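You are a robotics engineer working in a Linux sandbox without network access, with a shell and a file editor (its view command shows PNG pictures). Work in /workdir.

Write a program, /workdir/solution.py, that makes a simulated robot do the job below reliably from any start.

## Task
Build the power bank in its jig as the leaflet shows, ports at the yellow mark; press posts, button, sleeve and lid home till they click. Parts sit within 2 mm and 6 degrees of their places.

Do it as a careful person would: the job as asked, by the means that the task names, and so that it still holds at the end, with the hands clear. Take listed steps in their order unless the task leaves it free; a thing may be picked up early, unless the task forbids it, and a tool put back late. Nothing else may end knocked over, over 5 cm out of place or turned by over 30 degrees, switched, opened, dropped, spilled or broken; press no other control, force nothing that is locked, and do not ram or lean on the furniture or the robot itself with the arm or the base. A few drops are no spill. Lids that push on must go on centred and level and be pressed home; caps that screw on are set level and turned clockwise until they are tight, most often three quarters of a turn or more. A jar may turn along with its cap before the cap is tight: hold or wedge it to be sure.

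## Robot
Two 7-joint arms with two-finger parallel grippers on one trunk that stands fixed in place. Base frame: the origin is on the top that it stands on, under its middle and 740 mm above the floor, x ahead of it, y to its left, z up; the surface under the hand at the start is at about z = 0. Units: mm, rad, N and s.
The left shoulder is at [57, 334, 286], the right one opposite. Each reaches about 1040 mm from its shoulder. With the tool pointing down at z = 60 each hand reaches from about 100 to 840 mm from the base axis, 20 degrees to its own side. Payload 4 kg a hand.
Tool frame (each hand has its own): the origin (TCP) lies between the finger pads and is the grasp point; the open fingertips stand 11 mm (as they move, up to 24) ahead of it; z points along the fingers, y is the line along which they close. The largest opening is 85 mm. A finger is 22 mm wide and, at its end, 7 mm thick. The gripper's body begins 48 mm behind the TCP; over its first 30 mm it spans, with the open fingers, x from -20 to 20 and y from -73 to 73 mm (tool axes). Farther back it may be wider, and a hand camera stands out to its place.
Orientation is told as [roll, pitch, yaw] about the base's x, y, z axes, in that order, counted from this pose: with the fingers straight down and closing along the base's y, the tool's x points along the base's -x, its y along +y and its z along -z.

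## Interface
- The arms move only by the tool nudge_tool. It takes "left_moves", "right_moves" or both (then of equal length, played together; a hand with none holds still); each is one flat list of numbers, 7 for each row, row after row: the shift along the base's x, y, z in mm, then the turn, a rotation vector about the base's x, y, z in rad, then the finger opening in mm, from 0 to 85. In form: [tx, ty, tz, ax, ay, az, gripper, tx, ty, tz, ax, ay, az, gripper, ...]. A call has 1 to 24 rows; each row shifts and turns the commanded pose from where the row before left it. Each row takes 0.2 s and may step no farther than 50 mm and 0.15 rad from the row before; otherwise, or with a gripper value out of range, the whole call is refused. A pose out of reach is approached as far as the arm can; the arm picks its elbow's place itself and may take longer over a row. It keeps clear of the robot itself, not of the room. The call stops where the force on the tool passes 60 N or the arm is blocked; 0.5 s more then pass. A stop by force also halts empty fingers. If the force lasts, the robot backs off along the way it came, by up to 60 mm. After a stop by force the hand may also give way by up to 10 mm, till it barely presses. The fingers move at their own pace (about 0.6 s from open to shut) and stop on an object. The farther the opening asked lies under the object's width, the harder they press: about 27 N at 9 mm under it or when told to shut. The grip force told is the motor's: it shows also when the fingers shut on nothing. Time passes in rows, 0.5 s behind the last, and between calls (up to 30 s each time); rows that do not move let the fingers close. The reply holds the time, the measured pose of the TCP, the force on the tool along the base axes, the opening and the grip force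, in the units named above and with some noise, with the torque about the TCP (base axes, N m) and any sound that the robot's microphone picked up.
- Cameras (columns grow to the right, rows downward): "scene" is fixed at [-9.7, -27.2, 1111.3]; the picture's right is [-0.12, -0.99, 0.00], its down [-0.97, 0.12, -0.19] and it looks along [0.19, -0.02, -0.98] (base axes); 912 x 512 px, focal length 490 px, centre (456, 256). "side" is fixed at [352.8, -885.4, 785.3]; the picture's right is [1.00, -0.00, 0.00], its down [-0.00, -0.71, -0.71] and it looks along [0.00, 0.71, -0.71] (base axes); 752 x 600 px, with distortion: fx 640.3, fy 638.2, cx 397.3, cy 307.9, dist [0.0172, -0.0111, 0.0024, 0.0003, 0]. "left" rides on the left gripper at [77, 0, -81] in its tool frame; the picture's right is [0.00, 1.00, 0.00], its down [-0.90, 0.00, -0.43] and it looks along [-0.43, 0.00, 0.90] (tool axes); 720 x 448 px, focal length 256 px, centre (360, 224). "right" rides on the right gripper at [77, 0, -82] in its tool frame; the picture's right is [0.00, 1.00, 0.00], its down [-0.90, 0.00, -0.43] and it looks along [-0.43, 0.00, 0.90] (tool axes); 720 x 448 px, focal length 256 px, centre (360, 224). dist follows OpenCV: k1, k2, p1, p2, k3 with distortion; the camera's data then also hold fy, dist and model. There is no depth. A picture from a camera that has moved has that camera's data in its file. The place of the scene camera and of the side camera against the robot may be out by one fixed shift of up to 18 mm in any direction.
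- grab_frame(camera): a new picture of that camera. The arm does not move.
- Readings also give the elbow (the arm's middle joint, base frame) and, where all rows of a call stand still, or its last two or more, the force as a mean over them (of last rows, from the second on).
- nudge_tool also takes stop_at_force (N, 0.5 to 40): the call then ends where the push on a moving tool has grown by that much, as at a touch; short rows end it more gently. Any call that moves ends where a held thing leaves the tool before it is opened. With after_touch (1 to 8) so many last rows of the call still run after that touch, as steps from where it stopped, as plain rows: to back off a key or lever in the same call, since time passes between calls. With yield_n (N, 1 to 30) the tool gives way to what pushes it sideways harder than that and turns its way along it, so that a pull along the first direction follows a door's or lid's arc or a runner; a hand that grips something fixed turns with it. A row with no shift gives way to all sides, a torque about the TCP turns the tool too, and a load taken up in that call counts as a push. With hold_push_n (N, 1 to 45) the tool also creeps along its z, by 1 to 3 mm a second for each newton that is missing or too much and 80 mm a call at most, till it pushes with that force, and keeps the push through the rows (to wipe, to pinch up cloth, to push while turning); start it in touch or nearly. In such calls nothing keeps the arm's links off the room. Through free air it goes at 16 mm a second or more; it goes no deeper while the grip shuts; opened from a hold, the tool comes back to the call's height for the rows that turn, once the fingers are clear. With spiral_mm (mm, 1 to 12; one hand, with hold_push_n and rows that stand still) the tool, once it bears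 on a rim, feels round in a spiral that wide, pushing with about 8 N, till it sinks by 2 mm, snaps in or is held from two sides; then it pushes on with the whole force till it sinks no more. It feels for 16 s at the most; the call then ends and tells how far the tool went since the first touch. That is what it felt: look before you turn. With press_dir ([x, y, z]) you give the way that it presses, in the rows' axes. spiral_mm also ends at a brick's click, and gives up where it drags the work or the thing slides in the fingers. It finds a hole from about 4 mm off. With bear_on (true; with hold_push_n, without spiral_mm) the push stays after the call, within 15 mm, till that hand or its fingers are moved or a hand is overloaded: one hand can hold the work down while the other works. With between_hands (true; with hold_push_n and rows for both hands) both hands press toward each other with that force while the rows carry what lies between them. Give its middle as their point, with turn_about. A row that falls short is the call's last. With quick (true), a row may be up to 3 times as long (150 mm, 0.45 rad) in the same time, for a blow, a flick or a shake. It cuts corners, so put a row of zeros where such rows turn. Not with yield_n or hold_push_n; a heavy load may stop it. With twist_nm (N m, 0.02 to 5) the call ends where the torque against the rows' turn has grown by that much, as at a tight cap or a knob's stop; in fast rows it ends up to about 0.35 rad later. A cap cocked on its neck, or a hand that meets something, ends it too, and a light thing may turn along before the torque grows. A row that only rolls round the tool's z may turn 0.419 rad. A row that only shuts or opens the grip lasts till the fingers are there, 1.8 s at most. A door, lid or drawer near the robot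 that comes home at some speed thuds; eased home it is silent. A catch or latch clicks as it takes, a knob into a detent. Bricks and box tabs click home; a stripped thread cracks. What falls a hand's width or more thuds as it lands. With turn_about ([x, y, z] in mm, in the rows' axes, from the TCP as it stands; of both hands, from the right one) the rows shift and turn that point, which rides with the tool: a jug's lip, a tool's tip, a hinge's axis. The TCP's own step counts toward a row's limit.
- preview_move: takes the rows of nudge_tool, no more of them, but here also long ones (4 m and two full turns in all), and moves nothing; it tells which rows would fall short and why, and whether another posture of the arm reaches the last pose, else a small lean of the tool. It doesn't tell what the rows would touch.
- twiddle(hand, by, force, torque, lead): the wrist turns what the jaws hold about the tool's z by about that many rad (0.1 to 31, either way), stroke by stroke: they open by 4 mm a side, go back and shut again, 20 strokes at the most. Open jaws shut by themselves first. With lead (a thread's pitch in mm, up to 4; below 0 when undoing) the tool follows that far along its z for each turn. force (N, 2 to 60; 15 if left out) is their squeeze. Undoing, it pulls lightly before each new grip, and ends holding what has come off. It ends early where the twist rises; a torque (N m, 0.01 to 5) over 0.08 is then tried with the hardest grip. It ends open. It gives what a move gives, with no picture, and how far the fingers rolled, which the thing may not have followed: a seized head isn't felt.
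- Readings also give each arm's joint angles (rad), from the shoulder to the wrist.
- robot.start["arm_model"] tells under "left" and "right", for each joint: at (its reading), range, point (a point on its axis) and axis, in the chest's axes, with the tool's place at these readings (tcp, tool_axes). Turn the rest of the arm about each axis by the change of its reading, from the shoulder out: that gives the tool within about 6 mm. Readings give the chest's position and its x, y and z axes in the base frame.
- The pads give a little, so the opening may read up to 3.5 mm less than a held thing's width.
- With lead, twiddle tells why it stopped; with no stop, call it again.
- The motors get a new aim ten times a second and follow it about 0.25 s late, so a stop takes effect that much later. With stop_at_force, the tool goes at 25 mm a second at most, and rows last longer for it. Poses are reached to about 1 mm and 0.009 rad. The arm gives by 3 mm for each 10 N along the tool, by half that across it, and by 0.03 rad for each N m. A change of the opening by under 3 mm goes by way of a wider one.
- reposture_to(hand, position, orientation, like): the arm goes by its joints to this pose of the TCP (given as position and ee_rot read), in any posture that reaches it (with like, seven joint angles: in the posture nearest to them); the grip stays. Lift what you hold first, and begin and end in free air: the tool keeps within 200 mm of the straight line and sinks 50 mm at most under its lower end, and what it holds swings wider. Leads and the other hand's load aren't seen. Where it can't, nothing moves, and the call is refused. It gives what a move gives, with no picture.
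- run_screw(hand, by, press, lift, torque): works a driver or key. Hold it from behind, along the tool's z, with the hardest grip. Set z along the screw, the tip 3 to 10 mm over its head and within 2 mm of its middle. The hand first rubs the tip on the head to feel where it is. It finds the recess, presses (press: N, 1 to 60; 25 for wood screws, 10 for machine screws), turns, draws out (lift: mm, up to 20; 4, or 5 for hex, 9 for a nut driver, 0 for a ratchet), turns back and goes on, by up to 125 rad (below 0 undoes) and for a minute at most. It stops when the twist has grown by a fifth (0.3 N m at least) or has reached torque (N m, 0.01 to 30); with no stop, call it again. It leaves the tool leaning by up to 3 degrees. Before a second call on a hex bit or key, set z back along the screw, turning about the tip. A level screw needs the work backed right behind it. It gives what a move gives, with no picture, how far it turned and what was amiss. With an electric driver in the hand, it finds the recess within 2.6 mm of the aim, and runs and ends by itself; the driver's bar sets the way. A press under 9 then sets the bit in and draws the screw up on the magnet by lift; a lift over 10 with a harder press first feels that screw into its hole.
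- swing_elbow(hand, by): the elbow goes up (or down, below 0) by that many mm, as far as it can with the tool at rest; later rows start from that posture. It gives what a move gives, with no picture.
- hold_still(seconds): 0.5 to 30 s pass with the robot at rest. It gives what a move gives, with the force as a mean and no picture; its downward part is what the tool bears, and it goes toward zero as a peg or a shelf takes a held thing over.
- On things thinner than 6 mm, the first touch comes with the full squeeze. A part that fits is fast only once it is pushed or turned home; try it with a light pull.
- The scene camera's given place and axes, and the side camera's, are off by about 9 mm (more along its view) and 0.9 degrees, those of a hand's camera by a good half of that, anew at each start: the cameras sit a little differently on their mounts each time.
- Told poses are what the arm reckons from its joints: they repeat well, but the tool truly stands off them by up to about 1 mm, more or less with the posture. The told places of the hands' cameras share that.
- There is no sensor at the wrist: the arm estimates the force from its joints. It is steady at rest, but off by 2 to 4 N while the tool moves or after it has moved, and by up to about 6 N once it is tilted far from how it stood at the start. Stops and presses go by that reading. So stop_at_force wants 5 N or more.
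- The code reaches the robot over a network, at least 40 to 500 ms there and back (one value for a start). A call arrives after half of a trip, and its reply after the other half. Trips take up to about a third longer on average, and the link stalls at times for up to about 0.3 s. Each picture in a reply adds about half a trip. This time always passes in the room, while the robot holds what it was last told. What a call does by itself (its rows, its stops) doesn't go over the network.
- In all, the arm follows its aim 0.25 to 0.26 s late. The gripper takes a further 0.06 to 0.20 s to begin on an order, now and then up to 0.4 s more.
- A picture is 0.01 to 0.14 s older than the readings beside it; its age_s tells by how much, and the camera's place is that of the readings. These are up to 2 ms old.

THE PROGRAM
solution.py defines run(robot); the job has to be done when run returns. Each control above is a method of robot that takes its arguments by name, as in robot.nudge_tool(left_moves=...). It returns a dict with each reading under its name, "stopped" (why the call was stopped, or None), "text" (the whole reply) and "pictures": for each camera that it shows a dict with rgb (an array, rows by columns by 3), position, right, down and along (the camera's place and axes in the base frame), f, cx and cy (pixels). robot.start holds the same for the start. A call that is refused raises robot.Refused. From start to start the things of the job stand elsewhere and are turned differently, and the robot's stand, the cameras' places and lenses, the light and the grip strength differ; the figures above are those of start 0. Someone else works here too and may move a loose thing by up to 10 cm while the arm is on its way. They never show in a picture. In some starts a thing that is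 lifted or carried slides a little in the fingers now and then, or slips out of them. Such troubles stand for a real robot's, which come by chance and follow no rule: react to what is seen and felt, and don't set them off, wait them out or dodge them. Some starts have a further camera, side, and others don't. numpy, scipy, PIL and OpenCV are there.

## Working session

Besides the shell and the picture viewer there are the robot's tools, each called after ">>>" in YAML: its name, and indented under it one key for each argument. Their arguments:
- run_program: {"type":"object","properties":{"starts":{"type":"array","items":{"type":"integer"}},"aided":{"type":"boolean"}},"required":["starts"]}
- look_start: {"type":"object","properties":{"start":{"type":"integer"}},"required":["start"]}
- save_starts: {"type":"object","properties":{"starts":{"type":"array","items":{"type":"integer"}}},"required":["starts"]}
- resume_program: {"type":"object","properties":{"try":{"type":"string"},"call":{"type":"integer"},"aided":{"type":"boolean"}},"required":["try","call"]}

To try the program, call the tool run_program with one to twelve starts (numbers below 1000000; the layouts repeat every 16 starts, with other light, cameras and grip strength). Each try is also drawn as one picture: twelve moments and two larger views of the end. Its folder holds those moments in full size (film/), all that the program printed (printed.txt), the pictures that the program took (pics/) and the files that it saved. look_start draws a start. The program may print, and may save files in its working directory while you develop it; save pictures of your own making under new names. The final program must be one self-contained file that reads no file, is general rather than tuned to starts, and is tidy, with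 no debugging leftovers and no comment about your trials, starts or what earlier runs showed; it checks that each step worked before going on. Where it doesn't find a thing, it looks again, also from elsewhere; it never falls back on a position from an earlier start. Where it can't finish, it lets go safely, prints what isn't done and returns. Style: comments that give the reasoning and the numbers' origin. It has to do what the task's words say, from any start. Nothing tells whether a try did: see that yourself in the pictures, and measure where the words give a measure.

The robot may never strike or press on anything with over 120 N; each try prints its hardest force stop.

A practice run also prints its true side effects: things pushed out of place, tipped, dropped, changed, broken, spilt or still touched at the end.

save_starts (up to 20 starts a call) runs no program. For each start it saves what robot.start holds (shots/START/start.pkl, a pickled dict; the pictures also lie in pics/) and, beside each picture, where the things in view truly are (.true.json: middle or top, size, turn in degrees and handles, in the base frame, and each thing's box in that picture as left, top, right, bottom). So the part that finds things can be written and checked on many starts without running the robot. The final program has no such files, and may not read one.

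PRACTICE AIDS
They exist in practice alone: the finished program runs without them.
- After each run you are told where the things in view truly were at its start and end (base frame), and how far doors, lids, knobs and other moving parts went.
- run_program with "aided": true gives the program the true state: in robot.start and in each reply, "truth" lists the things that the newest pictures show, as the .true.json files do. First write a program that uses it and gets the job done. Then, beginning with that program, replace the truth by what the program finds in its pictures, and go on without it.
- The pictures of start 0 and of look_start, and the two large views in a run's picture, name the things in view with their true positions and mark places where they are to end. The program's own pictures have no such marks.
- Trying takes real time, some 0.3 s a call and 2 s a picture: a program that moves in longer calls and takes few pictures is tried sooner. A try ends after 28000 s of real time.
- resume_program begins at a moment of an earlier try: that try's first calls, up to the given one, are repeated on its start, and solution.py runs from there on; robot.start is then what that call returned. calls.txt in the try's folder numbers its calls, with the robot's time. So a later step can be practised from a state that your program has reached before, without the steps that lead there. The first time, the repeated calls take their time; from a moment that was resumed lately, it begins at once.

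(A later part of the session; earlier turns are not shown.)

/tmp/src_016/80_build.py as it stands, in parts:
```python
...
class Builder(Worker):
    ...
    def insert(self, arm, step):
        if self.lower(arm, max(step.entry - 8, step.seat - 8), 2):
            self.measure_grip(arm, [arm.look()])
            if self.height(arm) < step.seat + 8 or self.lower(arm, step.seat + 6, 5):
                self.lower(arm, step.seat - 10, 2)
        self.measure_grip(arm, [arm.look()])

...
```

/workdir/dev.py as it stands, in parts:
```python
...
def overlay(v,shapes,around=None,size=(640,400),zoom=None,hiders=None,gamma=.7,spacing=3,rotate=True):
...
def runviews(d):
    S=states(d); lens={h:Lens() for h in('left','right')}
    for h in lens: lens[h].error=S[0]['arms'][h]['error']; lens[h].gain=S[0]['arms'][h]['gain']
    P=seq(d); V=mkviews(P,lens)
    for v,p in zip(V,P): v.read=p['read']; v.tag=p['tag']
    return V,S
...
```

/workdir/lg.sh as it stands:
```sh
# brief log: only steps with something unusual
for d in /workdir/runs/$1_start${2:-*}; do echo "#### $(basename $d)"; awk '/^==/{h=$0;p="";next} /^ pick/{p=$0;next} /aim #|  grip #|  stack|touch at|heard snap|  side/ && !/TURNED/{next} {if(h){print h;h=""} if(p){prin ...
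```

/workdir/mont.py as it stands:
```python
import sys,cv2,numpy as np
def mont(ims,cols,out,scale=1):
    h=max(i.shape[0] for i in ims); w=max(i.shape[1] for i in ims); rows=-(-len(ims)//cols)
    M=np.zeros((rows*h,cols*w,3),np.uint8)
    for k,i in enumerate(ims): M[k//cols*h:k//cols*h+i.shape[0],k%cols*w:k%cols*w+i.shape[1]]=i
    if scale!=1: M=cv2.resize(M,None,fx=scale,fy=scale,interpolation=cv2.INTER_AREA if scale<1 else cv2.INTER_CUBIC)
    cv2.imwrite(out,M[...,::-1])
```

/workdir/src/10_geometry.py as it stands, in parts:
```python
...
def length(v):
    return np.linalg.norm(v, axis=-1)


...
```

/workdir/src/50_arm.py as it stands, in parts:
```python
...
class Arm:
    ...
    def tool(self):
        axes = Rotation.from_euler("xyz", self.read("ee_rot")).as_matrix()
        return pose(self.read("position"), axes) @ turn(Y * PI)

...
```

>>> run_program:
  starts: [33,34,35,37,38,39,40,11]
  aided: true

```text
start 33: the program ran to its end; ended at 858 s after 517 calls; force stops 0; side effects: work batik was pushed out of place; bank cell is still touched; work batik is still touched; picture: runs/017_start33/film.png
truly, at the start (base frame, mm): case foot middle [243.0, 241.0, 12.0], turned 10.0 degrees; minus rail middle [357.0, 222.0, 17.0], turned -90.0 degrees; deep cell spacer middle [423.0, 222.0, 18.0], turned -90.0 degrees; shallow cell spacer middle [482.0, 228.0, 14.0], turned 89.0 degrees; plus rail middle [291.0, -222.0, 17.0], turned -90.0 degrees; charging board middle [249.0, -426.0, 6.0], turned -176.0 degrees; round cell middle [259.0, 112.0, 42.0], turned 124.0 degrees; round cell middle [322.0, 425.0, 9.0], turned 179.0 degrees; round cell middle [305.0, 131.0, 42.0], turned -81.0 degrees; round cell middle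 [393.0, -415.0, 34.0], turned 152.0 degrees; round cell middle [607.0, -335.0, 34.0], turned -157.0 degrees; round cell middle [455.0, -96.0, 42.0], turned 171.0 degrees; brass post middle [465.0, 352.0, 53.0], turned -90.0 degrees; brass post middle [465.0, -352.0, 53.0], turned -90.0 degrees; push button middle [219.0, 97.0, 5.0], turned 147.0 degrees; case sleeve middle [402.0, -279.0, 52.0], turned -11.0 degrees
truly, at the end (base frame, mm): case foot middle [381.0, 0.0, 27.0], turned 90.0 degrees; minus rail middle [381.0, 0.0, 34.0], turned -90.0 degrees; deep cell spacer middle [381.0, 0.0, 46.0], turned -90.0 degrees; shallow cell spacer middle [482.0, 228.0, 14.0], turned 89.0 degrees; plus rail middle [291.0, -222.0, 17.0], turned -90.0 degrees; charging board middle [249.0, -426.0, 6.0], turned -176.0 degrees; round cell middle [381.0, -33.0, 70.0], turned 79.0 degrees; round cell middle [240.0, 141.0, 232.0], turned 44.0 degrees; round cell middle [381.0, -11.0, 70.0], turned -126.0 degrees; round cell middle [381.0, 56.0, 70.0], turned -103.0 degrees; round cell middle [381.0, 11.0, 70.0], turned -27.0 degrees; round cell middle [381.0, 33.0, 70.0], turned -124.0 degrees; brass post middle [381.0, 73.0, 69.0], turned -180.0 degrees; brass post middle [381.0, -73.0, 69.0], turned -21.0 degrees; push button middle [219.0, 97.0, 5.0], turned 147.0 degrees; case sleeve middle [402.0, -279.0, 52.0], turned -11.0 degrees

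start 34: the program ran to its end; ended at 947 s after 693 calls; force stops 0; side effects: none; picture: runs/017_start34/film.png
truly, at the start (base frame, mm): case foot middle [241.0, 272.0, 13.0], turned -90.0 degrees; minus rail middle [307.0, 272.0, 17.0], turned -90.0 degrees; deep cell spacer middle [454.0, 458.0, 12.0], turned -177.0 degrees; shallow cell spacer middle [439.0, 272.0, 14.0], turned -90.0 degrees; plus rail middle [241.0, -172.0, 17.0], turned -90.0 degrees; charging board middle [183.0, -81.0, 11.0], turned -100.0 degrees; round cell middle [224.0, 427.0, 42.0], turned 125.0 degrees; round cell middle [172.0, 234.0, 34.0], turned -70.0 degrees; round cell middle [207.0, 385.0, 42.0], turned 120.0 degrees; round cell middle [411.0, -361.0, 34.0], turned -171.0 degrees; round cell middle [333.0, -111.0, 42.0], turned 58.0 degrees; round cell middle [449.0, -261.0, 42.0], turned -173.0 degrees; brass post middle [415.0, 402.0, 53.0], turned -90.0 degrees; brass post middle [415.0, -302.0, 53.0], turned -90.0 degrees; push button middle [224.0, 111.0, 13.0], turned 72.0 degrees; case sleeve middle [454.0, -43.0, 52.0], turned 96.0 degrees
truly, at the end (base frame, mm): case foot middle [330.0, 50.0, 27.0], turned -90.0 degrees; minus rail middle [330.0, 51.0, 34.0], turned -90.0 degrees; deep cell spacer middle [330.0, 50.0, 46.0], turned -90.0 degrees; shallow cell spacer middle [330.0, 50.0, 97.0], turned -90.0 degrees; plus rail middle [331.0, 50.0, 106.0], turned -90.0 degrees; charging board middle [330.0, 50.0, 114.0], turned -90.0 degrees; round cell middle [330.0, 39.0, 70.0], turned 6.0 degrees; round cell middle [330.0, -5.0, 70.0], turned -115.0 degrees; round cell middle [331.0, 17.0, 70.0], turned 15.0 degrees; round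 cell middle [330.0, 84.0, 70.0], turned -81.0 degrees; round cell middle [330.0, 106.0, 70.0], turned 103.0 degrees; round cell middle [330.0, 62.0, 70.0], turned -98.0 degrees; brass post middle [330.0, 123.0, 69.0], turned 165.0 degrees; brass post middle [330.0, -23.0, 69.0], turned 0.0 degrees; push button middle [330.0, 2.0, 117.0], turned 82.0 degrees; case sleeve middle [330.0, 50.0, 72.0], turned 90.0 degrees

start 35: the program ran to its end; ended at 1197 s after 523 calls; force stops 0; side effects: none; picture: runs/017_start35/film.png
truly, at the start (base frame, mm): case foot middle [291.0, 222.0, 13.0], turned -90.0 degrees; minus rail middle [357.0, 222.0, 17.0], turned -90.0 degrees; deep cell spacer middle [423.0, 222.0, 18.0], turned -90.0 degrees; shallow cell spacer middle [489.0, 222.0, 14.0], turned -90.0 degrees; plus rail middle [291.0, -222.0, 17.0], turned -90.0 degrees; charging board middle [281.0, -424.0, 6.0], turned -22.0 degrees; round cell middle [205.0, 155.0, 34.0], turned -170.0 degrees; round cell middle [502.0, 75.0, 42.0], turned 176.0 degrees; round cell middle [647.0, 300.0, 34.0], turned 169.0 degrees; round cell middle [199.0, -332.0, 34.0], turned 171.0 degrees; round cell middle [423.0, -419.0, 34.0], turned 4.0 degrees; round cell middle [501.0, -364.0, 42.0], turned 83.0 degrees; brass post middle [465.0, 352.0, 53.0], turned -90.0 degrees; brass post middle [465.0, -352.0, 53.0], turned -90.0 degrees; push button middle [318.0, -117.0, 13.0], turned -135.0 degrees; case sleeve middle [185.0, -26.0, 15.0], turned 80.0 degrees
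truly, at the end (base frame, mm): case foot middle [380.0, 1.0, 27.0], turned -90.0 degrees; minus rail middle [357.0, 222.0, 17.0], turned -90.0 degrees; deep cell spacer middle [423.0, 222.0, 18.0], turned -90.0 degrees; shallow cell spacer middle [489.0, 222.0, 14.0], turned -90.0 degrees; plus rail middle [291.0, -222.0, 17.0], turned -90.0 degrees; charging board middle [281.0, -424.0, 6.0], turned -22.0 degrees; round cell middle [205.0, 155.0, 34.0], turned -170.0 degrees; round cell middle [502.0, 75.0, 42.0], turned 176.0 degrees; round cell middle [647.0, 300.0, 34.0], turned 169.0 degrees; round cell middle [199.0, -332.0, 34.0], turned 171.0 degrees; round cell middle [423.0, -419.0, 34.0], turned 4.0 degrees; round cell middle [501.0, -364.0, 42.0], turned 83.0 degrees; brass post middle [378.0, 77.0, 69.0], turned -122.0 degrees; brass post middle [383.0, 45.0, 36.0], turned 149.0 degrees; push button middle [318.0, -117.0, 13.0], turned -135.0 degrees; case sleeve middle [185.0, -26.0, 15.0], turned 80.0 degrees

start 37: the program ran to its end; ended at 1126 s after 665 calls; force stops 0; side effects: none; picture: runs/017_start37/film.png
truly, at the start (base frame, mm): case foot middle [195.0, 15.0, 5.0], turned 84.0 degrees; minus rail middle [357.0, 222.0, 17.0], turned -90.0 degrees; deep cell spacer middle [212.0, 235.0, 10.0], turned -106.0 degrees; shallow cell spacer middle [465.0, 141.0, 14.0], turned -89.0 degrees; plus rail middle [291.0, -222.0, 17.0], turned -90.0 degrees; charging board middle [254.0, -276.0, 14.0], turned -97.0 degrees; round cell middle [210.0, 362.0, 9.0], turned 80.0 degrees; round cell middle [628.0, 293.0, 34.0], turned -62.0 degrees; round cell middle [515.0, 290.0, 42.0], turned 82.0 degrees; round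 cell middle [452.0, -177.0, 42.0], turned 29.0 degrees; round cell middle [171.0, -292.0, 34.0], turned 55.0 degrees; round cell middle [405.0, -193.0, 42.0], turned 5.0 degrees; brass post middle [465.0, 352.0, 53.0], turned -90.0 degrees; brass post middle [465.0, -352.0, 53.0], turned -90.0 degrees; push button middle [290.0, 18.0, 13.0], turned -122.0 degrees; case sleeve middle [546.0, -310.0, 50.0], turned 61.0 degrees
truly, at the end (base frame, mm): case foot middle [381.0, 1.0, 27.0], turned 90.0 degrees; minus rail middle [381.0, 1.0, 34.0], turned -90.0 degrees; deep cell spacer middle [381.0, 1.0, 46.0], turned -90.0 degrees; shallow cell spacer middle [381.0, 1.0, 97.0], turned -90.0 degrees; plus rail middle [381.0, 1.0, 106.0], turned -90.0 degrees; charging board middle [381.0, 1.0, 114.0], turned -90.0 degrees; round cell middle [381.0, -55.0, 70.0], turned 169.0 degrees; round cell middle [381.0, -10.0, 70.0], turned 164.0 degrees; round cell middle [382.0, 34.0, 70.0], turned -8.0 degrees; round cell middle [381.0, 11.0, 70.0], turned 104.0 degrees; round cell middle [381.0, -32.0, 70.0], turned -51.0 degrees; round cell middle [381.0, 56.0, 70.0], turned 65.0 degrees; brass post middle [381.0, 74.0, 69.0], turned -180.0 degrees; brass post middle [381.0, -72.0, 69.0], turned 0.0 degrees; push button middle [381.0, -47.0, 117.0], turned -147.0 degrees; case sleeve middle [381.0, 1.0, 72.0], turned 90.0 degrees

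start 38: the program ran to its end; ended at 1416 s after 841 calls; force stops 0; side effects: none; picture: runs/017_start38/film.png
truly, at the start (base frame, mm): case foot middle [206.0, 202.0, 10.0], turned -1.0 degrees; minus rail middle [357.0, 222.0, 17.0], turned -90.0 degrees; deep cell spacer middle [423.0, 222.0, 18.0], turned -90.0 degrees; shallow cell spacer middle [548.0, 321.0, 11.0], turned 66.0 degrees; plus rail middle [291.0, -222.0, 17.0], turned -90.0 degrees; charging board middle [481.0, -430.0, 6.0], turned 160.0 degrees; round cell middle [191.0, 281.0, 34.0], turned -92.0 degrees; round cell middle [211.0, 66.0, 34.0], turned -155.0 degrees; round cell middle [293.0, 424.0, 9.0], turned 178.0 degrees; round cell middle [159.0, -269.0, 9.0], turned 70.0 degrees; round cell middle [221.0, -314.0, 9.0], turned -91.0 degrees; round cell middle [486.0, -300.0, 42.0], turned 40.0 degrees; brass post middle [465.0, 352.0, 53.0], turned -90.0 degrees; brass post middle [465.0, -352.0, 53.0], turned -90.0 degrees; push button middle [474.0, 105.0, 13.0], turned 31.0 degrees; case sleeve middle [301.0, -37.0, 52.0], turned -85.0 degrees
truly, at the end (base frame, mm): case foot middle [381.0, 2.0, 27.0], turned 90.0 degrees; minus rail middle [381.0, 1.0, 34.0], turned -90.0 degrees; deep cell spacer middle [381.0, 1.0, 46.0], turned -90.0 degrees; shallow cell spacer middle [548.0, 322.0, 11.0], turned 65.0 degrees; plus rail middle [291.0, -221.0, 17.0], turned -90.0 degrees; charging board middle [481.0, -430.0, 6.0], turned 160.0 degrees; round cell middle [454.0, 96.0, 17.0], turned 155.0 degrees; round cell middle [381.0, 35.0, 70.0], turned 169.0 degrees; round cell middle [293.0, 424.0, 9.0], turned 178.0 degrees; round cell middle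 [388.0, -19.0, 65.0], turned 179.0 degrees; round cell middle [393.0, 140.0, 42.0], turned -54.0 degrees; round cell middle [381.0, 57.0, 70.0], turned 124.0 degrees; brass post middle [381.0, 75.0, 69.0], turned 180.0 degrees; brass post middle [381.0, -71.0, 69.0], turned 0.0 degrees; push button middle [474.0, 106.0, 13.0], turned 31.0 degrees; case sleeve middle [301.0, -36.0, 52.0], turned -85.0 degrees

start 39: the program ran to its end; ended at 1184 s after 561 calls; force stops 0; side effects: none; picture: runs/017_start39/film.png
truly, at the start (base frame, mm): case foot middle [191.0, 222.0, 13.0], turned -90.0 degrees; minus rail middle [257.0, 222.0, 17.0], turned -90.0 degrees; deep cell spacer middle [323.0, 222.0, 18.0], turned -90.0 degrees; shallow cell spacer middle [389.0, 222.0, 14.0], turned -90.0 degrees; plus rail middle [191.0, -222.0, 17.0], turned -90.0 degrees; charging board middle [133.0, -57.0, 11.0], turned -70.0 degrees; round cell middle [464.0, 279.0, 9.0], turned 87.0 degrees; round cell middle [73.0, 222.0, 34.0], turned -9.0 degrees; round cell middle [123.0, 427.0, 9.0], turned -180.0 degrees; round cell middle [549.0, -304.0, 34.0], turned -60.0 degrees; round cell middle [252.0, -146.0, 42.0], turned -49.0 degrees; round cell middle [300.0, -159.0, 42.0], turned 91.0 degrees; brass post middle [365.0, 352.0, 53.0], turned -90.0 degrees; brass post middle [365.0, -352.0, 53.0], turned -90.0 degrees; push button middle [305.0, -201.0, 13.0], turned -20.0 degrees; case sleeve middle [390.0, -182.0, 52.0], turned -96.0 degrees
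truly, at the end (base frame, mm): case foot middle [280.0, -1.0, 27.0], turned -90.0 degrees; minus rail middle [257.0, 222.0, 17.0], turned -90.0 degrees; deep cell spacer middle [323.0, 222.0, 18.0], turned -90.0 degrees; shallow cell spacer middle [389.0, 222.0, 14.0], turned -90.0 degrees; plus rail middle [191.0, -222.0, 17.0], turned -90.0 degrees; charging board middle [132.0, -57.0, 11.0], turned -70.0 degrees; round cell middle [464.0, 279.0, 9.0], turned 87.0 degrees; round cell middle [73.0, 222.0, 34.0], turned -9.0 degrees; round cell middle [123.0, 427.0, 9.0], turned -180.0 degrees; round cell middle [549.0, -304.0, 34.0], turned -60.0 degrees; round cell middle [252.0, -146.0, 42.0], turned -49.0 degrees; round cell middle [300.0, -159.0, 42.0], turned 90.0 degrees; brass post middle [280.0, -74.0, 69.0], turned -96.0 degrees; brass post middle [280.0, 72.0, 69.0], turned 1.0 degrees; push button middle [305.0, -201.0, 13.0], turned -20.0 degrees; case sleeve middle [390.0, -182.0, 52.0], turned -96.0 degrees

start 40: the program ran to its end; ended at 1192 s after 735 calls; force stops 0; side effects: none; picture: runs/017_start40/film.png
truly, at the start (base frame, mm): case foot middle [208.0, 236.0, 10.0], turned 0.0 degrees; minus rail middle [357.0, 222.0, 17.0], turned -90.0 degrees; deep cell spacer middle [243.0, 8.0, 14.0], turned -90.0 degrees; shallow cell spacer middle [588.0, 323.0, 6.0], turned -102.0 degrees; plus rail middle [291.0, -222.0, 17.0], turned -90.0 degrees; charging board middle [315.0, -61.0, 14.0], turned -91.0 degrees; round cell middle [471.0, 259.0, 42.0], turned 118.0 degrees; round cell middle [299.0, 188.0, 42.0], turned 30.0 degrees; round cell middle [461.0, 63.0, 42.0], turned 51.0 degrees; round cell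 middle [424.0, -154.0, 42.0], turned -69.0 degrees; round cell middle [401.0, -232.0, 42.0], turned -103.0 degrees; round cell middle [138.0, -250.0, 34.0], turned -153.0 degrees; brass post middle [465.0, 352.0, 53.0], turned -90.0 degrees; brass post middle [465.0, -352.0, 53.0], turned -90.0 degrees; push button middle [568.0, -244.0, 5.0], turned -53.0 degrees; case sleeve middle [489.0, -222.0, 52.0], turned -90.0 degrees
truly, at the end (base frame, mm): case foot middle [381.0, 0.0, 27.0], turned 90.0 degrees; minus rail middle [381.0, 0.0, 34.0], turned -90.0 degrees; deep cell spacer middle [381.0, 0.0, 46.0], turned -90.0 degrees; shallow cell spacer middle [381.0, 0.0, 97.0], turned 90.0 degrees; plus rail middle [381.0, 0.0, 106.0], turned -90.0 degrees; charging board middle [381.0, 0.0, 114.0], turned -90.0 degrees; round cell middle [381.0, 55.0, 70.0], turned 43.0 degrees; round cell middle [381.0, -34.0, 70.0], turned -34.0 degrees; round cell middle [381.0, -12.0, 70.0], turned -9.0 degrees; round cell middle [381.0, 11.0, 70.0], turned -9.0 degrees; round cell middle [381.0, 33.0, 70.0], turned -25.0 degrees; round cell middle [381.0, -55.0, 70.0], turned 73.0 degrees; brass post middle [381.0, 73.0, 69.0], turned -179.0 degrees; brass post middle [381.0, -73.0, 69.0], turned 0.0 degrees; push button middle [381.0, -48.0, 117.0], turned -23.0 degrees; case sleeve middle [381.0, 0.0, 72.0], turned -90.0 degrees

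start 11: the program ran to its end; ended at 1025 s after 689 calls; force stops 0; side effects: none; picture: runs/017_start11/film.png
truly, at the start (base frame, mm): case foot middle [191.0, 272.0, 13.0], turned -90.0 degrees; minus rail middle [257.0, 272.0, 17.0], turned -90.0 degrees; deep cell spacer middle [377.0, 152.0, 18.0], turned 98.0 degrees; shallow cell spacer middle [84.0, 113.0, 6.0], turned -95.0 degrees; plus rail middle [191.0, -172.0, 17.0], turned -90.0 degrees; charging board middle [257.0, -172.0, 21.0], turned -90.0 degrees; round cell middle [399.0, 330.0, 42.0], turned -110.0 degrees; round cell middle [418.0, 404.0, 42.0], turned 100.0 degrees; round cell middle [321.0, 197.0, 42.0], turned -157.0 degrees; round cell middle [120.0, -129.0, 34.0], turned -135.0 degrees; round cell middle [89.0, -234.0, 34.0], turned -150.0 degrees; round cell middle [394.0, -401.0, 34.0], turned -69.0 degrees; brass post middle [365.0, 402.0, 53.0], turned -90.0 degrees; brass post middle [365.0, -302.0, 53.0], turned -90.0 degrees; push button middle [180.0, -8.0, 13.0], turned 89.0 degrees; case sleeve middle [389.0, -172.0, 52.0], turned -90.0 degrees
truly, at the end (base frame, mm): case foot middle [281.0, 49.0, 27.0], turned -90.0 degrees; minus rail middle [281.0, 50.0, 34.0], turned -90.0 degrees; deep cell spacer middle [281.0, 49.0, 46.0], turned 90.0 degrees; shallow cell spacer middle [281.0, 49.0, 97.0], turned -90.0 degrees; plus rail middle [281.0, 49.0, 106.0], turned -90.0 degrees; charging board middle [281.0, 49.0, 114.0], turned -90.0 degrees; round cell middle [281.0, 104.0, 70.0], turned 160.0 degrees; round cell middle [281.0, 82.0, 70.0], turned -5.0 degrees; round cell middle [281.0, 38.0, 70.0], turned 143.0 degrees; round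 cell middle [282.0, 16.0, 70.0], turned -180.0 degrees; round cell middle [281.0, -6.0, 70.0], turned -135.0 degrees; round cell middle [281.0, 60.0, 70.0], turned 35.0 degrees; brass post middle [281.0, -24.0, 69.0], turned 165.0 degrees; brass post middle [281.0, 122.0, 69.0], turned 0.0 degrees; push button middle [281.0, 1.0, 117.0], turned 75.0 degrees; case sleeve middle [281.0, 49.0, 72.0], turned -90.0 degrees
```

```bash
cd /workdir; sh lg.sh 017
```

```text
#### 017_start11
survey 17 of 17 [280.56  51.23  22.  ] pics 26 []
== foot 0  t=119 call=56 pic=26
 pick left [190 272  12] c6.6 g3.1 o14 q0.79
 handover [ 329 -111  234] [ 0.01 -0.79 -0.62] call 70
  GRIP #29 [2.7 -0.1 2.4|4 14 5] q0.64 w30.0  [-0.9  0.5 -0.2]
== deep spacer 0  t=393 call=220 pic=64
 pick left [377 152  17] c2.1 g0.0 o14 q0.79
  GRIP #66 [0.1 -0.2 5.0|0 3 0] q0.65 w24.0  [-0.3 -0.1  0.3]
== shallow spacer 0  t=715 call=457 pic=127
 pick right [ 84 113   6] c6.5 g2.5 o14 q0.68
  GRIP #130 [-0.0 0.1 2.5|0 55 0] q0.58 w24.0  [ 0.9  0.5 -1.1]
  GRIP #134 [0.3 -0.1 2.7|0 58 0] q0.52 w24.0 searched [ 1.3  0.5 -1.2]
  GRIP #135 [-1.6 -0.5 2.4|1 -39 2] q0.50 w24.0 searched [-0.3  0.   3.5]
== button 48  t=839 call=561 pic=154
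 pick left [180  -7  12] c2.1 g0.0 o14 q0.87
  GRIP #157 [1.5 0.8 -1.6|0 152 0] q0.68 w10.4 searched [ 1.  -0.  -0.6]
  PRESS call 592
== lid 0  t=935 call=634 pic=170
 pick left [ 323 -171   12] c3.0 g0.0 o14 q0.80
   !stop nudge_tool stopped in row 3 (left hand): the held thing left the tool; the commanded pose is now the measured one
  MISS at 102.6 (aim 95.5) 
>> lid: the lid has slipped out of the fingers
  recover call 671 pic 178 [([280, 50, 151], 0.0)]
  on stack (array([277.96,  50.32, 121.83]), np.float64(0.88336214550922))
  PRESS call 683
   !stop nudge_tool stopped in row 2 (left hand): the held thing left the tool; the commanded pose is now the measured one
>> The power bank is built.
end t=1025 real=1893 cpu=104
#### 017_start33
  side cell [481 509] up 0.0 TURNED
survey 17 of 17 [380.58   1.32  21.99] pics 26 []
== minus rail 0  t=290 call=167 pic=51
 pick left [357 222  17] c3.7 g0.0 o14 q0.84
  PRESS call 202
== cell -33  t=455 call=286 pic=79
 pick right [455 -94  41] c2.2 g0.0 o14 q0.76
   !stop nudge_tool stopped in row 5 (right hand): the held thing left the tool; the commanded pose is now the measured one
>> cell: the right hand did not get there (stopped in row 5 (right hand): the held thing left the tool; the commanded pose is now the measured one)
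  recover call 298 pic 81 [([456, -95, 197], 0.0)]
  on stack None
== cell -11  t=530 call=340 pic=95
 pick right [ 608 -334   32] c2.2 g0.0 o14 q0.70
   !stop reposture_to stopped (right hand): the held thing left the tool; the commanded pose is now the measured one
   !heard thud
>> cell: the right arm was stopped (stopped (right hand): the held thing left the tool; the commanded pose is now the measured one)
  recover call 355 pic 98 [([382, 11, 196], 0.0)]
  on stack None
== cell 55  t=727 call=470 pic=130
 pick left [321 423   9] c5.9 g1.8 o14 q0.67
>> cell: the cell is not where it was seen
  recover call 476 pic 132 []
  on stack None
  side cell [481 538] up 0.0 TURNED
 pick left [321 423   9] c6.0 g1.8 o14 q0.65
  GRIP #139 [-1.2 -0.2 -5.6|0 81 0] q0.44 w18.2 searched [-4.7 -0.5 -2.1]
 handover [326 164 242] [-0.24 -0.54 -0.8 ] call 501
   !stop reposture_to stopped (left hand): the held thing left the tool; the commanded pose is now the measured one
>> cell: the left arm was stopped (stopped (left hand): the held thing left the tool; the commanded pose is now the measured one)
  recover call 502 pic 140 [([327, 420, 168], 18.2)]
 SET DOWN call 502
>> cell: there is no room to put the cell down
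  recover call 502 pic 140 [([327, 420, 168], 18.2)]
 handover [243 163 235] [-0.47 -0.81 -0.34] call 503
   !stop reposture_to stopped (left hand): the held thing left the tool; the commanded pose is now the measured one
>> cell: the left arm was stopped (stopped (left hand): the held thing left the tool; the commanded pose is now the measured one)
  recover call 504 pic 141 [([320, 398, 163], 18.2)]
 SET DOWN call 504
   !stop reposture_to stopped (left hand): the held thing left the tool; the commanded pose is now the measured one
>> cell: the left arm was stopped (stopped (left hand): the held thing left the tool; the commanded pose is now the measured one)
  recover call 505 pic 141 [([320, 396, 163], 18.2)]
 handover [243 163 235] [-0.47 -0.81 -0.34] call 506
  GRIP #142 [-3.2 0.1 -1.6|0 53 0] q0.48 w18.2 searched [-7.3 -0.5 -1.5]
  side cell [166 227] up -0.3 TURNED
 SET DOWN call 515
>> cell: there is no room to put the cell down
  recover call 515 pic 145 [([243, 163, 235], 18.2)]
 SET DOWN call 515
>> cell: there is no room to put the cell down
  recover call 515 pic 145 [([243, 163, 235], 18.2)]
 SET DOWN call 516
>> cell: there is no room to put the cell down
  recover call 516 pic 146 [([243, 163, 235], 18.2)]
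 SET DOWN call 516
>> cell: there is no room to put the cell down
 SET DOWN call 516
>> there is no room to put the cell down
>> Not fitted: cell, shallow spacer, plus rail, board, button, sleeve, lid
end t=857 real=1837 cpu=128
#### 017_start34
  side deep spacer [2952 3183] up 0.0 TURNED
survey 17 of 17 [328.81  49.27  22.  ] pics 26 []
== deep spacer 0  t=312 call=193 pic=60
 pick left [452 459  12] c4.8 g2.2 o14 q0.64
 handover [ 223 -128  255] [-0.35 -0.71 -0.61] call 208
  side deep spacer [1278 1670] up -0.6 TURNED
 handover [ 351 -116  244] [ 0.18 -0.33 -0.93] call 217
== cell 55  t=632 call=434 pic=121
 pick left [172 234  33] c4.8 g2.0 o14 q0.57
  GRIP #129 [-3.9 -0.2 -7.9|0 9 0] q0.60 w18.5 searched [-5.1 -1.7 -8.4]
  PRESS call 466
== board 0  t=743 call=538 pic=149
 pick left [181 -81  10] c2.4 g0.0 o14 q0.57
  GRIP #156 [0.4 0.4 -3.5|0 -92 -8] q0.50 w6.7 searched [ 0.3 -0.5 -3.1]
  GRIP #157 [-0.4 -0.3 16.9|0 -151 0] q0.45 w6.7 searched [ 0.6 -0.2 13.1]
== button 48  t=791 call=581 pic=159
 pick right [224 111  13] c2.7 g0.0 o14 q0.82
  GRIP #162 [3.1 0.1 -2.6|0 266 0] q0.53 w10.3 searched [ 1.6 -0.9 -1. ]
  GRIP #163 [-0.8 0.2 0.6|0 -65 0] q0.54 w10.3 searched [ 0.9 -0.3 -0.9]
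  PRESS call 620
== lid 0  t=884 call=657 pic=176
 pick left [  39 -188    5] c4.3 g1.0 o14 q0.64
>> The power bank is built.
end t=947 real=1766 cpu=109
#### 017_start35
survey 17 of 17 [380.49   0.57  22.01] pics 26 []
== foot 0  t=122 call=56 pic=26
 pick right [290 222  12] c4.0 g0.0 o14 q0.87
   !stop nudge_tool stopped in row 3 (right hand): the held thing left the tool; the commanded pose is now the measured one
>> foot: the foot has slipped out of the fingers
  recover call 98 pic 35 [([380, 2, 56], 0.0)]
  on stack (array([379.37,   0.93,  26.59]), np.float64(0.8129678900700644))
  PRESS call 111
== post -73  t=265 call=116 pic=40
 pick left [464 352  52] c2.0 g0.0 o14 q0.69
  GRIP #47 [-10.1 -0.2 -4.0|0 -151 0] q0.00 w8.1 searched [-3.6 -0.9 -3.3]
  MISS at 12.2 (aim 4.5) truth 379 74 z5-94 y-180 t0
  GRIP #48 [2.7 0.6 8.4|-2 60 0] q0.90 w8.1 searched [-3.5 -0.1  4.9]
  PRESS call 155
>> post: the post does not go home
  recover call 166 pic 49 []
  on stack None
 pick right [ 465 -351   52] c2.1 g0.0 o14 q0.69
  MISS at 17.0 (aim 4.5) truth 380 73 z19-108 y0 t0
  GRIP #61 [-0.3 -0.4 12.0|2 -2 0] q0.16 w8.1 searched [-0.3 -0.4 12.2]
  PRESS call 212
>> post: the post does not go home
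  recover call 223 pic 62 []
  on stack None
survey 16 of 16 [380.49   0.57  22.01] pics 145 [('post', [458, 533, 0], 0.35)]
 pick left [380 106  26] c2.8 g0.8 o14 q0.70
 handover [257 159 218] [-0.6  -0.72 -0.35] call 417
  PRESS call 456
>> post: the post does not go home
  recover call 467 pic 157 []
  on stack (array([380.43,  74.05,  68.3 ]), np.float64(0.8062121233302237))
  PRESS call 480
>> post: the post does not go home
  recover call 490 pic 162 []
  on stack (array([377.41,  77.98,  69.32]), np.float64(0.5767083275790791))
  PRESS call 501
>> post: the post does not go home
  recover call 511 pic 167 []
  on stack None
>> post: no hand can get at the post
  recover call 522 pic 172 []
>> post: no hand can get at the post
  recover call 522 pic 172 []
>> post: no hand can get at the post
  recover call 522 pic 172 []
>> post: no hand can get at the post
>> Not fitted: post, post, minus rail, deep spacer, cell, cell, cell, cell, cell, cell, shallow spacer, plus rail, board, button, sleeve, lid
end t=1197 real=1935 cpu=309
#### 017_start37
survey 17 of 17 [380.64   0.22  22.01] pics 26 []
== cell 33  t=627 call=354 pic=105
 pick right [ 171 -292   33] c5.1 g2.0 o14 q0.68
  GRIP #113 [1.9 -0.2 -10.4|0 142 0] q0.72 w18.1 searched [-1.9  0.1 -8.8]
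  PRESS call 389
== cell 55  t=695 call=395 pic=115
 pick left [209 362   9] c6.4 g2.8 o14 q0.76
 handover [326 170 245] [-0.25 -0.62 -0.75] call 409
  GRIP #121 [-3.0 -0.1 0.7|10 -25 0] q0.79 w18.1  [-1.2  0.4  0.7]
  GRIP #125 [3.1 0.2 -1.1|-4 27 0] q0.79 w18.1  [0.9 0.5 1.1]
  MISS at 32.5 (aim 28.5) truth 381 -53 z44-111 y169 t1
== plus rail 0  t=865 call=490 pic=138
 pick left [ 291 -221   17] c5.0 g0.0 o5 q0.85
  PRESS call 522
== button 48  t=962 call=563 pic=157
 pick left [289  19  12] c2.1 g0.0 o14 q0.82
  GRIP #159 [2.3 -0.0 -1.2|0 153 0] q0.59 w10.4 searched [-0.4  0.3 -1.2]
  PRESS call 593
== lid 0  t=1068 call=633 pic=173
 pick right [ 301 -437    4] c3.3 g1.0 o14 q0.78
>> The power bank is built.
end t=1125 real=1992 cpu=98
#### 017_start38
  side cell [509 547] up -0.0 TURNED
  side cell [544 582] up 0.0 TURNED
  side cell [-57 -46] up 0.0 TURNED
survey 17 of 17 [379.56  -0.05  22.01] pics 78 [('cell', [292, 421, 9], 0.42)]
== minus rail 0  t=554 call=264 pic=103
 pick left [356 222  17] c3.8 g0.0 o14 q0.87
  GRIP #106 [-0.3 -0.3 2.5|0 0 0] q0.82 w24.0  [-1.   0.7  0.2]
   !stop nudge_tool stopped in row 23 (left hand): the held thing left the tool; the commanded pose is now the measured one
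  PRESS call 301
== cell -11  t=745 call=406 pic=139
 pick left [189 281  34] c4.9 g2.0 o14 q0.58
  GRIP #145 [11.9 -0.8 -6.2|5 270 0] q0.65 w18.0 searched [ 5.6 -2.  -2. ]
  MISS at 31.7 (aim 28.5) truth 380 11 z41-109 y13 t1
  PRESS call 439
>> cell: the cell does not go home
  recover call 450 pic 149 []
  on stack None
 pick left [292 421   9] c6.1 g2.8 o14 q0.42
>> cell: the cell is not where it was seen
  recover call 464 pic 155 []
  on stack None
 pick right [ 158 -268    8] c7.4 g2.8 o14 q0.64
 handover [243 109 236] [-0.44  0.86 -0.26] call 489
  MISS at 97.1 (aim 42.0) truth 414 12 z112-179 y-164 t0
  GRIP #171 [-8.5 0.4 -8.2|1 -145 0] q0.37 w18.0 searched [4.5 0.8 8.2]
  MISS at 36.3 (aim 28.5) truth 381 17 z55-104 y-174 t64
  MISS at 36.7 (aim 28.5) truth 381 13 z49-105 y-172 t55
  GRIP #173 [5.1 -0.8 -6.2|0 75 0] q0.38 w18.0 searched [ 6.9 -0.6  0.9]
  MISS at 37.3 (aim 28.5) truth 381 13 z51-102 y-174 t61
  MISS at 38.3 (aim 28.5) truth 379 12 z49-94 y-175 t68
  MISS at 33.7 (aim 28.5) truth 381 14 z51-96 y-175 t69
  GRIP #176 [5.4 0.9 7.5|0 132 0] q0.42 w18.0 searched [7.8 0.7 9.6]
  PRESS call 597
== cell 11  t=1088 call=603 pic=179
 pick right [ 222 -314    8] c9.4 g2.8 o14 q0.75
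  side cell [270 289] up 0.0 TURNED
 pick right [ 220 -314    8] c6.2 g2.8 o14 q0.60
 handover [ 326 -170  245] [-0.25  0.62 -0.74] call 624
  MISS at 50.2 (aim 42.0) truth 415 -12 z114-181 y-78 t1
>> cell: the left hand did not get there (None)
  recover call 654 pic 192 [([381, -9, 144], 18.0)]
  MISS at 50.8 (aim 42.0) truth 415 -10 z115-182 y-78 t1
>> cell: the left hand did not get there (None)
  recover call 668 pic 197 [([381, -11, 143], 18.0)]
 SET DOWN call 670
 pick left [380 180  41] c2.1 g0.0 o14 q0.63
  MISS at 52.2 (aim 42.0) truth 415 -9 z113-180 y-93 t0
>> cell: the left hand did not get there (None)
  recover call 700 pic 204 [([381, -11, 133], 18.0)]
  MISS at 51.3 (aim 42.0) truth 416 -9 z113-180 y-94 t0
>> cell: the left hand did not get there (None)
  recover call 714 pic 209 [([382, -11, 133], 18.0)]
 SET DOWN call 716
 pick left [380 180  41] c2.1 g0.0 o14 q0.73
  MISS at 51.8 (aim 42.0) truth 416 -10 z113-181 y-94 t0
>> cell: the left hand did not get there (None)
  recover call 746 pic 216 [([382, -10, 134], 18.0)]
  MISS at 50.8 (aim 42.0) truth 415 -10 z113-181 y-95 t0
>> cell: the left hand did not get there (None)
  recover call 760 pic 221 [([381, -10, 133], 18.0)]
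 SET DOWN call 762
 pick left [380 180  41] c2.1 g0.0 o14 q0.67
  MISS at 51.0 (aim 42.0) truth 416 -9 z113-180 y-96 t0
>> cell: the left hand did not get there (None)
  recover call 792 pic 228 [([382, -11, 135], 18.0)]
  MISS at 50.7 (aim 42.0) truth 416 -10 z114-181 y-97 t0
>> cell: the left hand did not get there (None)
  recover call 806 pic 233 [([383, -11, 134], 18.0)]
 SET DOWN call 808
 pick left [380 180  41] c2.1 g0.0 o14 q0.71
  MISS at 50.9 (aim 42.0) truth 416 -10 z114-181 y-97 t0
>> cell: the left hand did not get there (None)
 SET DOWN call 838
   !stop reposture_to stopped (left hand): the held thing left the tool; the commanded pose is now the measured one
   !heard thud
>> the left arm was stopped (stopped (left hand): the held thing left the tool; the commanded pose is now the measured one)
>> Not fitted: cell, cell, cell, shallow spacer, plus rail, board, button, sleeve, lid
end t=1416 real=2359 cpu=292
#### 017_start39
  side cell [375 401] up -0.0 TURNED
survey 17 of 17 [279.69   0.96  22.  ] pics 26 []
== foot 0  t=106 call=56 pic=26
 pick left [190 221  12] c5.6 g2.0 o14 q0.83
  PRESS call 123
== post -73  t=231 call=129 pic=39
 pick left [364 351  53] c2.1 g0.0 o14 q0.68
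  GRIP #45 [-4.5 0.4 11.8|-2 -62 0] q0.89 w8.1 searched [-2.   0.5 12.3]
  PRESS call 159
>> post: the post does not go home
  recover call 170 pic 47 []
  on stack None
== post 73  t=368 call=218 pic=60
  side cell [391 409] up -0.0 TURNED
survey 15 of 15 [279.69   0.96  22.  ] pics 112 []
 pick right [279 121  23] c6.3 g0.0 o14 q0.62
 handover [ 327 -161  232] [-0.18  0.71 -0.68] call 345
  GRIP #119 [-1.7 1.0 7.1|-4 -16 0] q0.68 w8.1 searched [-1.5  1.1  6.4]
  PRESS call 379
>> post: the post does not go home
  recover call 390 pic 124 []
  on stack (array([279.8 , -72.74,  68.55]), np.float64(0.756085387755931))
  PRESS call 403
>> post: the post does not go home
  recover call 413 pic 129 []
  on stack (array([279.94, -73.06,  68.73]), np.float64(0.7480126169789596))
  PRESS call 424
>> post: the post does not go home
  recover call 434 pic 134 []
  on stack (array([279.85, -72.91,  68.59]), np.float64(0.7563556307037999))
  PRESS call 445
>> post: the post does not go home
  recover call 455 pic 139 []
  on stack (array([279.86, -73.05,  68.54]), np.float64(0.760001761024404))
  PRESS call 466
>> post: the post does not go home
  recover call 476 pic 144 []
  on stack (array([279.65, -73.01,  68.54]), np.float64(0.7338756230907039))
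  PRESS call 487
>> post: the post does not go home
  recover call 497 pic 149 []
  on stack (array([279.87, -73.14,  68.58]), np.float64(0.7519091050413913))
  PRESS call 508
>> post: the post does not go home
  recover call 518 pic 154 []
  on stack (array([280.02, -73.23,  68.77]), np.float64(0.7542653884817703))
  PRESS call 529
>> post: the post does not go home
  recover call 539 pic 159 []
  on stack (array([280.  , -73.25,  68.44]), np.float64(0.75580755786565))
  PRESS call 550
>> post: the post does not go home
>> Not fitted: post, minus rail, deep spacer, cell, cell, cell, cell, cell, cell, shallow spacer, plus rail, board, button, sleeve, lid
end t=1183 real=2053 cpu=232
#### 017_start40
survey 17 of 17 [379.8    0.15  22.  ] pics 26 []
== post -73  t=196 call=89 pic=35
 pick left [465 353  52] c2.0 g0.0 o14 q0.67
  GRIP #37 [1.9 -0.3 6.4|2 30 0] q0.84 w8.0 searched [ 0.7 -1.2  0.4]
== minus rail 0  t=299 call=160 pic=51
 pick left [357 222  17] c3.7 g0.0 o14 q0.85
  PRESS call 197
== deep spacer 0  t=365 call=203 pic=61
 pick right [243   8  13] c3.1 g0.0 o5 q0.82
  GRIP #63 [-0.4 0.1 6.5|2 -1 0] q0.68 w24.0  [ 0.3  0.4 -0. ]
== cell -55  t=426 call=240 pic=70
 pick right [ 400 -231   41] c2.1 g0.0 o14 q0.60
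   !stop reposture_to stopped (right hand): the held thing left the tool; the commanded pose is now the measured one
   !heard thud
>> cell: the right arm was stopped (stopped (right hand): the held thing left the tool; the commanded pose is now the measured one)
  recover call 254 pic 73 [([415, -59, 200], 0.0)]
  on stack None
== cell 33  t=667 call=398 pic=114
 pick left [299 188  41] c3.0 g0.0 o14 q0.72
  GRIP #116 [0.3 -1.1 24.4|10 5 0] q0.79 w18.0 searched [ 0.1 -0.7  0.8]
== cell 55  t=710 call=430 pic=123
 pick right [ 137 -250   33] c5.2 g2.0 o14 q0.59
  GRIP #131 [-5.0 0.0 -11.7|2 12 0] q0.53 w18.0 searched [ -4.8  -0.1 -12.7]
  PRESS call 473
== plus rail 0  t=845 call=512 pic=142
 pick left [ 290 -221   17] c3.4 g0.0 o14 q0.81
  PRESS call 552
== board 0  t=900 call=558 pic=152
 pick right [314 -61  14] c6.6 g3.0 o14 q0.55
  GRIP #159 [0.4 -0.0 -0.0|0 -38 -3] q0.61 w57.6  [ 0.2 -0.6 -0.2]
== button 48  t=946 call=590 pic=161
 pick right [ 567 -243    5] c5.5 g2.0 o9 q0.57
  side button [120 165] up -1.0 TURNED
 pick right [ 568 -243    4] c4.9 g2.0 o9 q0.79
  GRIP #165 [0.7 -0.1 -1.4|0 273 0] q0.74 w10.4 searched [ 2.6 -0.1 -1.4]
 SET DOWN call 610
 pick left [ 205 -180    4] c2.8 g0.0 o14 q0.74
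  side button [106  93] up 1.0 TURNED
 pick left [ 203 -177    4] c3.1 g0.0 o14 q0.68
  GRIP #170 [2.2 -0.1 -3.0|0 153 0] q0.61 w10.4 searched [ 0.2 -1.   0. ]
  PRESS call 657
== lid 0  t=1140 call=698 pic=184
 pick right [ 514 -423    9] c2.3 g0.0 o14 q0.79
>> The power bank is built.
end t=1191 real=2075 cpu=138
```

```bash
cd /workdir; awk '/== post 73/,/call 403/' runs/017_start39/log.txt | cut -c1-150;  awk '/== minus/,/== deep/' runs/017_start33/log.txt | tail -7| cut -c1-150; awk '/== plus/,/== board/' runs/017_start40/log.txt | tail -7| cut -c1-150; grep "touch at" runs/017_start35/log.txt;  awk '/== deep/,/== cell/' runs/017_start34/log.txt | grep "aim\|side"; cat > /tmp/b.py <<'E'
import sys; sys.path.insert(0,'/workdir')
from dev import *
ims=[]
for d,I,name,z in (('017_start39',(113,114,116,117,118),'brass post',2.2),('017_start35',(146,147,149,150,151),'brass post',2.2),('017_start34',(60,61,64,65,67),'deep cell spacer',.9)):
  V,S=runviews(d)
  for i in I:
    v=V[i]; t=min([t for t in v.truth if t['name']==name],key=lambda t:length(v.tool[:3,3]-t['centre']))
    ims.append(overlay(v,[],around=[t['centre']],size=(320,400 if z>1 else 200),zoom=z))
mont(ims,5,'/tmp/a.png')
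E
python /tmp/b.py
```

```text
== post 73  t=368 call=218 pic=60
  side deep spacer [6691 4297] up 1.0 
  side button [317 339] up 1.0 
  side minus rail [3105 2872] up 1.0 
  side shallow spacer [2544 -307] up 1.0 
  side lid [2211  -76 -620 1358] up 1.0 
  side plus rail [3173 2726] up 1.0 
  side cell [646 423] up 1.0 
  side cell [577 344] up 1.0 
  side cell [494 305] up 1.0 
  side cell [356 238] up 1.0 
  side cell [500 490] up 0.0 
  side cell [391 409] up -0.0 TURNED
  side board [525 371 379 275] up 1.0 
  side deep spacer [7705 5201] up 1.0 
  side minus rail [3815 3380] up 1.0 
  side button [324 357] up 1.0 
  side shallow spacer [2744 -435] up 1.0 
  side plus rail [3095 2687] up 1.0 
  side lid [ 2160    52 -1021  1210] up 1.0 
  side cell [876 686] up 1.0 
  side cell [752 555] up 1.0 
  side cell [503 318] up 1.0 
  side cell [369 142] up 1.0 
  side board [714 644 642 468] up 1.0 
  side cell [468 461] up 0.0 
  side cell [416 414] up 0.0 
survey 15 of 15 [279.69   0.96  22.  ] pics 112 []
 pick right [279 121  23] c6.3 g0.0 o14 q0.62
  aim #112 [0.7 0.1 -0.7|-10 -2 -6] q0.81 truth 280 121 z-15-19 y179 t106
  aim #113 [-0.7 -0.9 -0.6|-10 3 11] q0.72 truth 280 121 z-15-19 y179 t106
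  grip #114 [-0.1 -0.4 -0.1|0 3 0] q0.66 w7.8  [-0.2 -0.4  2. ]
 handover [ 327 -161  232] [-0.18  0.71 -0.68] call 345
  grip #115 [-0.2 0.7 0.4|0 -1 0] q0.57 w7.8 searched [-0.8  0.1  1.6]
  aim #116 [-0.5 -1.6 1.3|-10 4 -2] q0.84 truth 324 -149 z165-231 y-7 t132
  aim #117 [0.1 -1.1 -0.0|-9 -1 4] q0.80 truth 324 -149 z165-231 y-7 t132
  grip #118 [0.2 0.2 -0.1|0 2 0] q0.93 w8.1  [-0.7 -0.6  0.4]
  GRIP #119 [-1.7 1.0 7.1|-4 -16 0] q0.68 w8.1 searched [-1.5  1.1  6.4]
  grip #120 [-0.1 -0.9 0.2|3 0 0] q0.80 w8.1  [-1.5  0.6  6.4]
  grip #121 [-0.0 0.1 0.1|-1 0 0] q0.82 w8.1  [-2.2  0.3  7.3]
  stack [0.0 -0.8 -0.2|0 0 2] q0.76
  grip #122 [0.2 -0.0 -0.0|1 1 0] q0.82 w8.1  [-2.2  0.2  6.7]
  stack [0.1 -1.1 -0.1|0 0 3] q0.76
  grip #123 [0.1 0.2 0.0|-1 0 0] q0.81 w8.1  [-2.2  0.4  6.6]
  touch at 3.3 (aim -8.0) truth 280 -75 z11-101 y-100 t179
  touch at 2.2 (aim -8.0) truth 280 -75 z11-101 y-100 t179
  PRESS call 379
>> post: the post does not go home
  recover call 390 pic 124 []
  on stack (array([279.8 , -72.74,  68.55]), np.float64(0.756085387755931))
  PRESS call 403
  grip #58 [-0.0 -0.0 0.0|0 0 0] q0.80 w24.1  [ 0.8 -0.2 -0.1]
  touch at 12.4 (aim 0.0) truth 381 1 z85-89 y-90 t0
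  grip #59 [-0.1 -0.0 0.0|0 1 0] q0.78 w24.1  [ 0.9 -0.6 -0.8]
  touch at 12.2 (aim 0.0) truth 381 1 z12-17 y-90 t0
  grip #60 [-0.3 0.0 -0.2|0 4 0] q0.80 w24.1  [ 0.6 -0.6 -1. ]
  PRESS call 202
== deep spacer 0  t=350 call=208 pic=61
  grip #149 [0.2 0.1 0.1|0 -3 0] q0.81 w24.0  [ 0.2 -1.8 -0.9]
  touch at 84.6 (aim 72.0) truth 381 0 z85-90 y-90 t0
  grip #150 [0.0 0.0 -0.0|0 -1 0] q0.78 w24.0  [ 0.6 -2.2 -0.7]
  touch at 84.6 (aim 72.0) truth 381 0 z84-89 y-90 t0
  grip #151 [0.1 0.0 -0.0|0 -2 0] q0.77 w24.0  [-0.2 -1.3 -0.6]
  PRESS call 552
== board 0  t=900 call=558 pic=152
  touch at 2.7 (aim -0.5) truth 381 0 z12-23 y-90 t0
  touch at 11.6 (aim -0.5) truth 381 0 z0-11 y-90 t0
  touch at 4.3 (aim -8.0) truth 379 69 z10-99 y-180 t9
  touch at 4.2 (aim -8.0) truth 379 69 z10-99 y-180 t9
  touch at 5.1 (aim -8.0) truth 380 74 z18-107 y0 t0
  touch at 4.8 (aim -8.0) truth 380 74 z18-107 y0 t0
  touch at 0.6 (aim -8.0) truth 380 74 z5-94 y-123 t180
  touch at 0.3 (aim -8.0) truth 380 74 z5-94 y-123 t180
  aim #60 [0.0 -0.2 -0.5|5 -4 -1] q0.73 truth 454 458 z-22-2 y-177 t90
  aim #61 [0.2 -0.1 0.5|9 -9 0] q0.72 truth 454 458 z-22-2 y-177 t90
  side deep spacer [1326 1133] up -0.0 
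  aim #64 [-1.1 1.1 0.7|1 2 -8] q0.73 truth 257 -140 z147-255 y179 t128
  aim #65 [0.2 -0.6 0.3|3 1 0] q0.65 truth 257 -140 z147-255 y179 t128
  side deep spacer [1278 1670] up -0.6 TURNED
  aim #67 [-0.5 0.1 0.4|8 -1 -8] q0.68 truth 313 -145 z192-223 y29 t68
  aim #68 [-0.2 -0.2 0.0|-1 4 5] q0.62 truth 313 -145 z192-224 y29 t68
  touch at 14.3 (aim 4.0) truth 330 51 z86-107 y-90 t0
```

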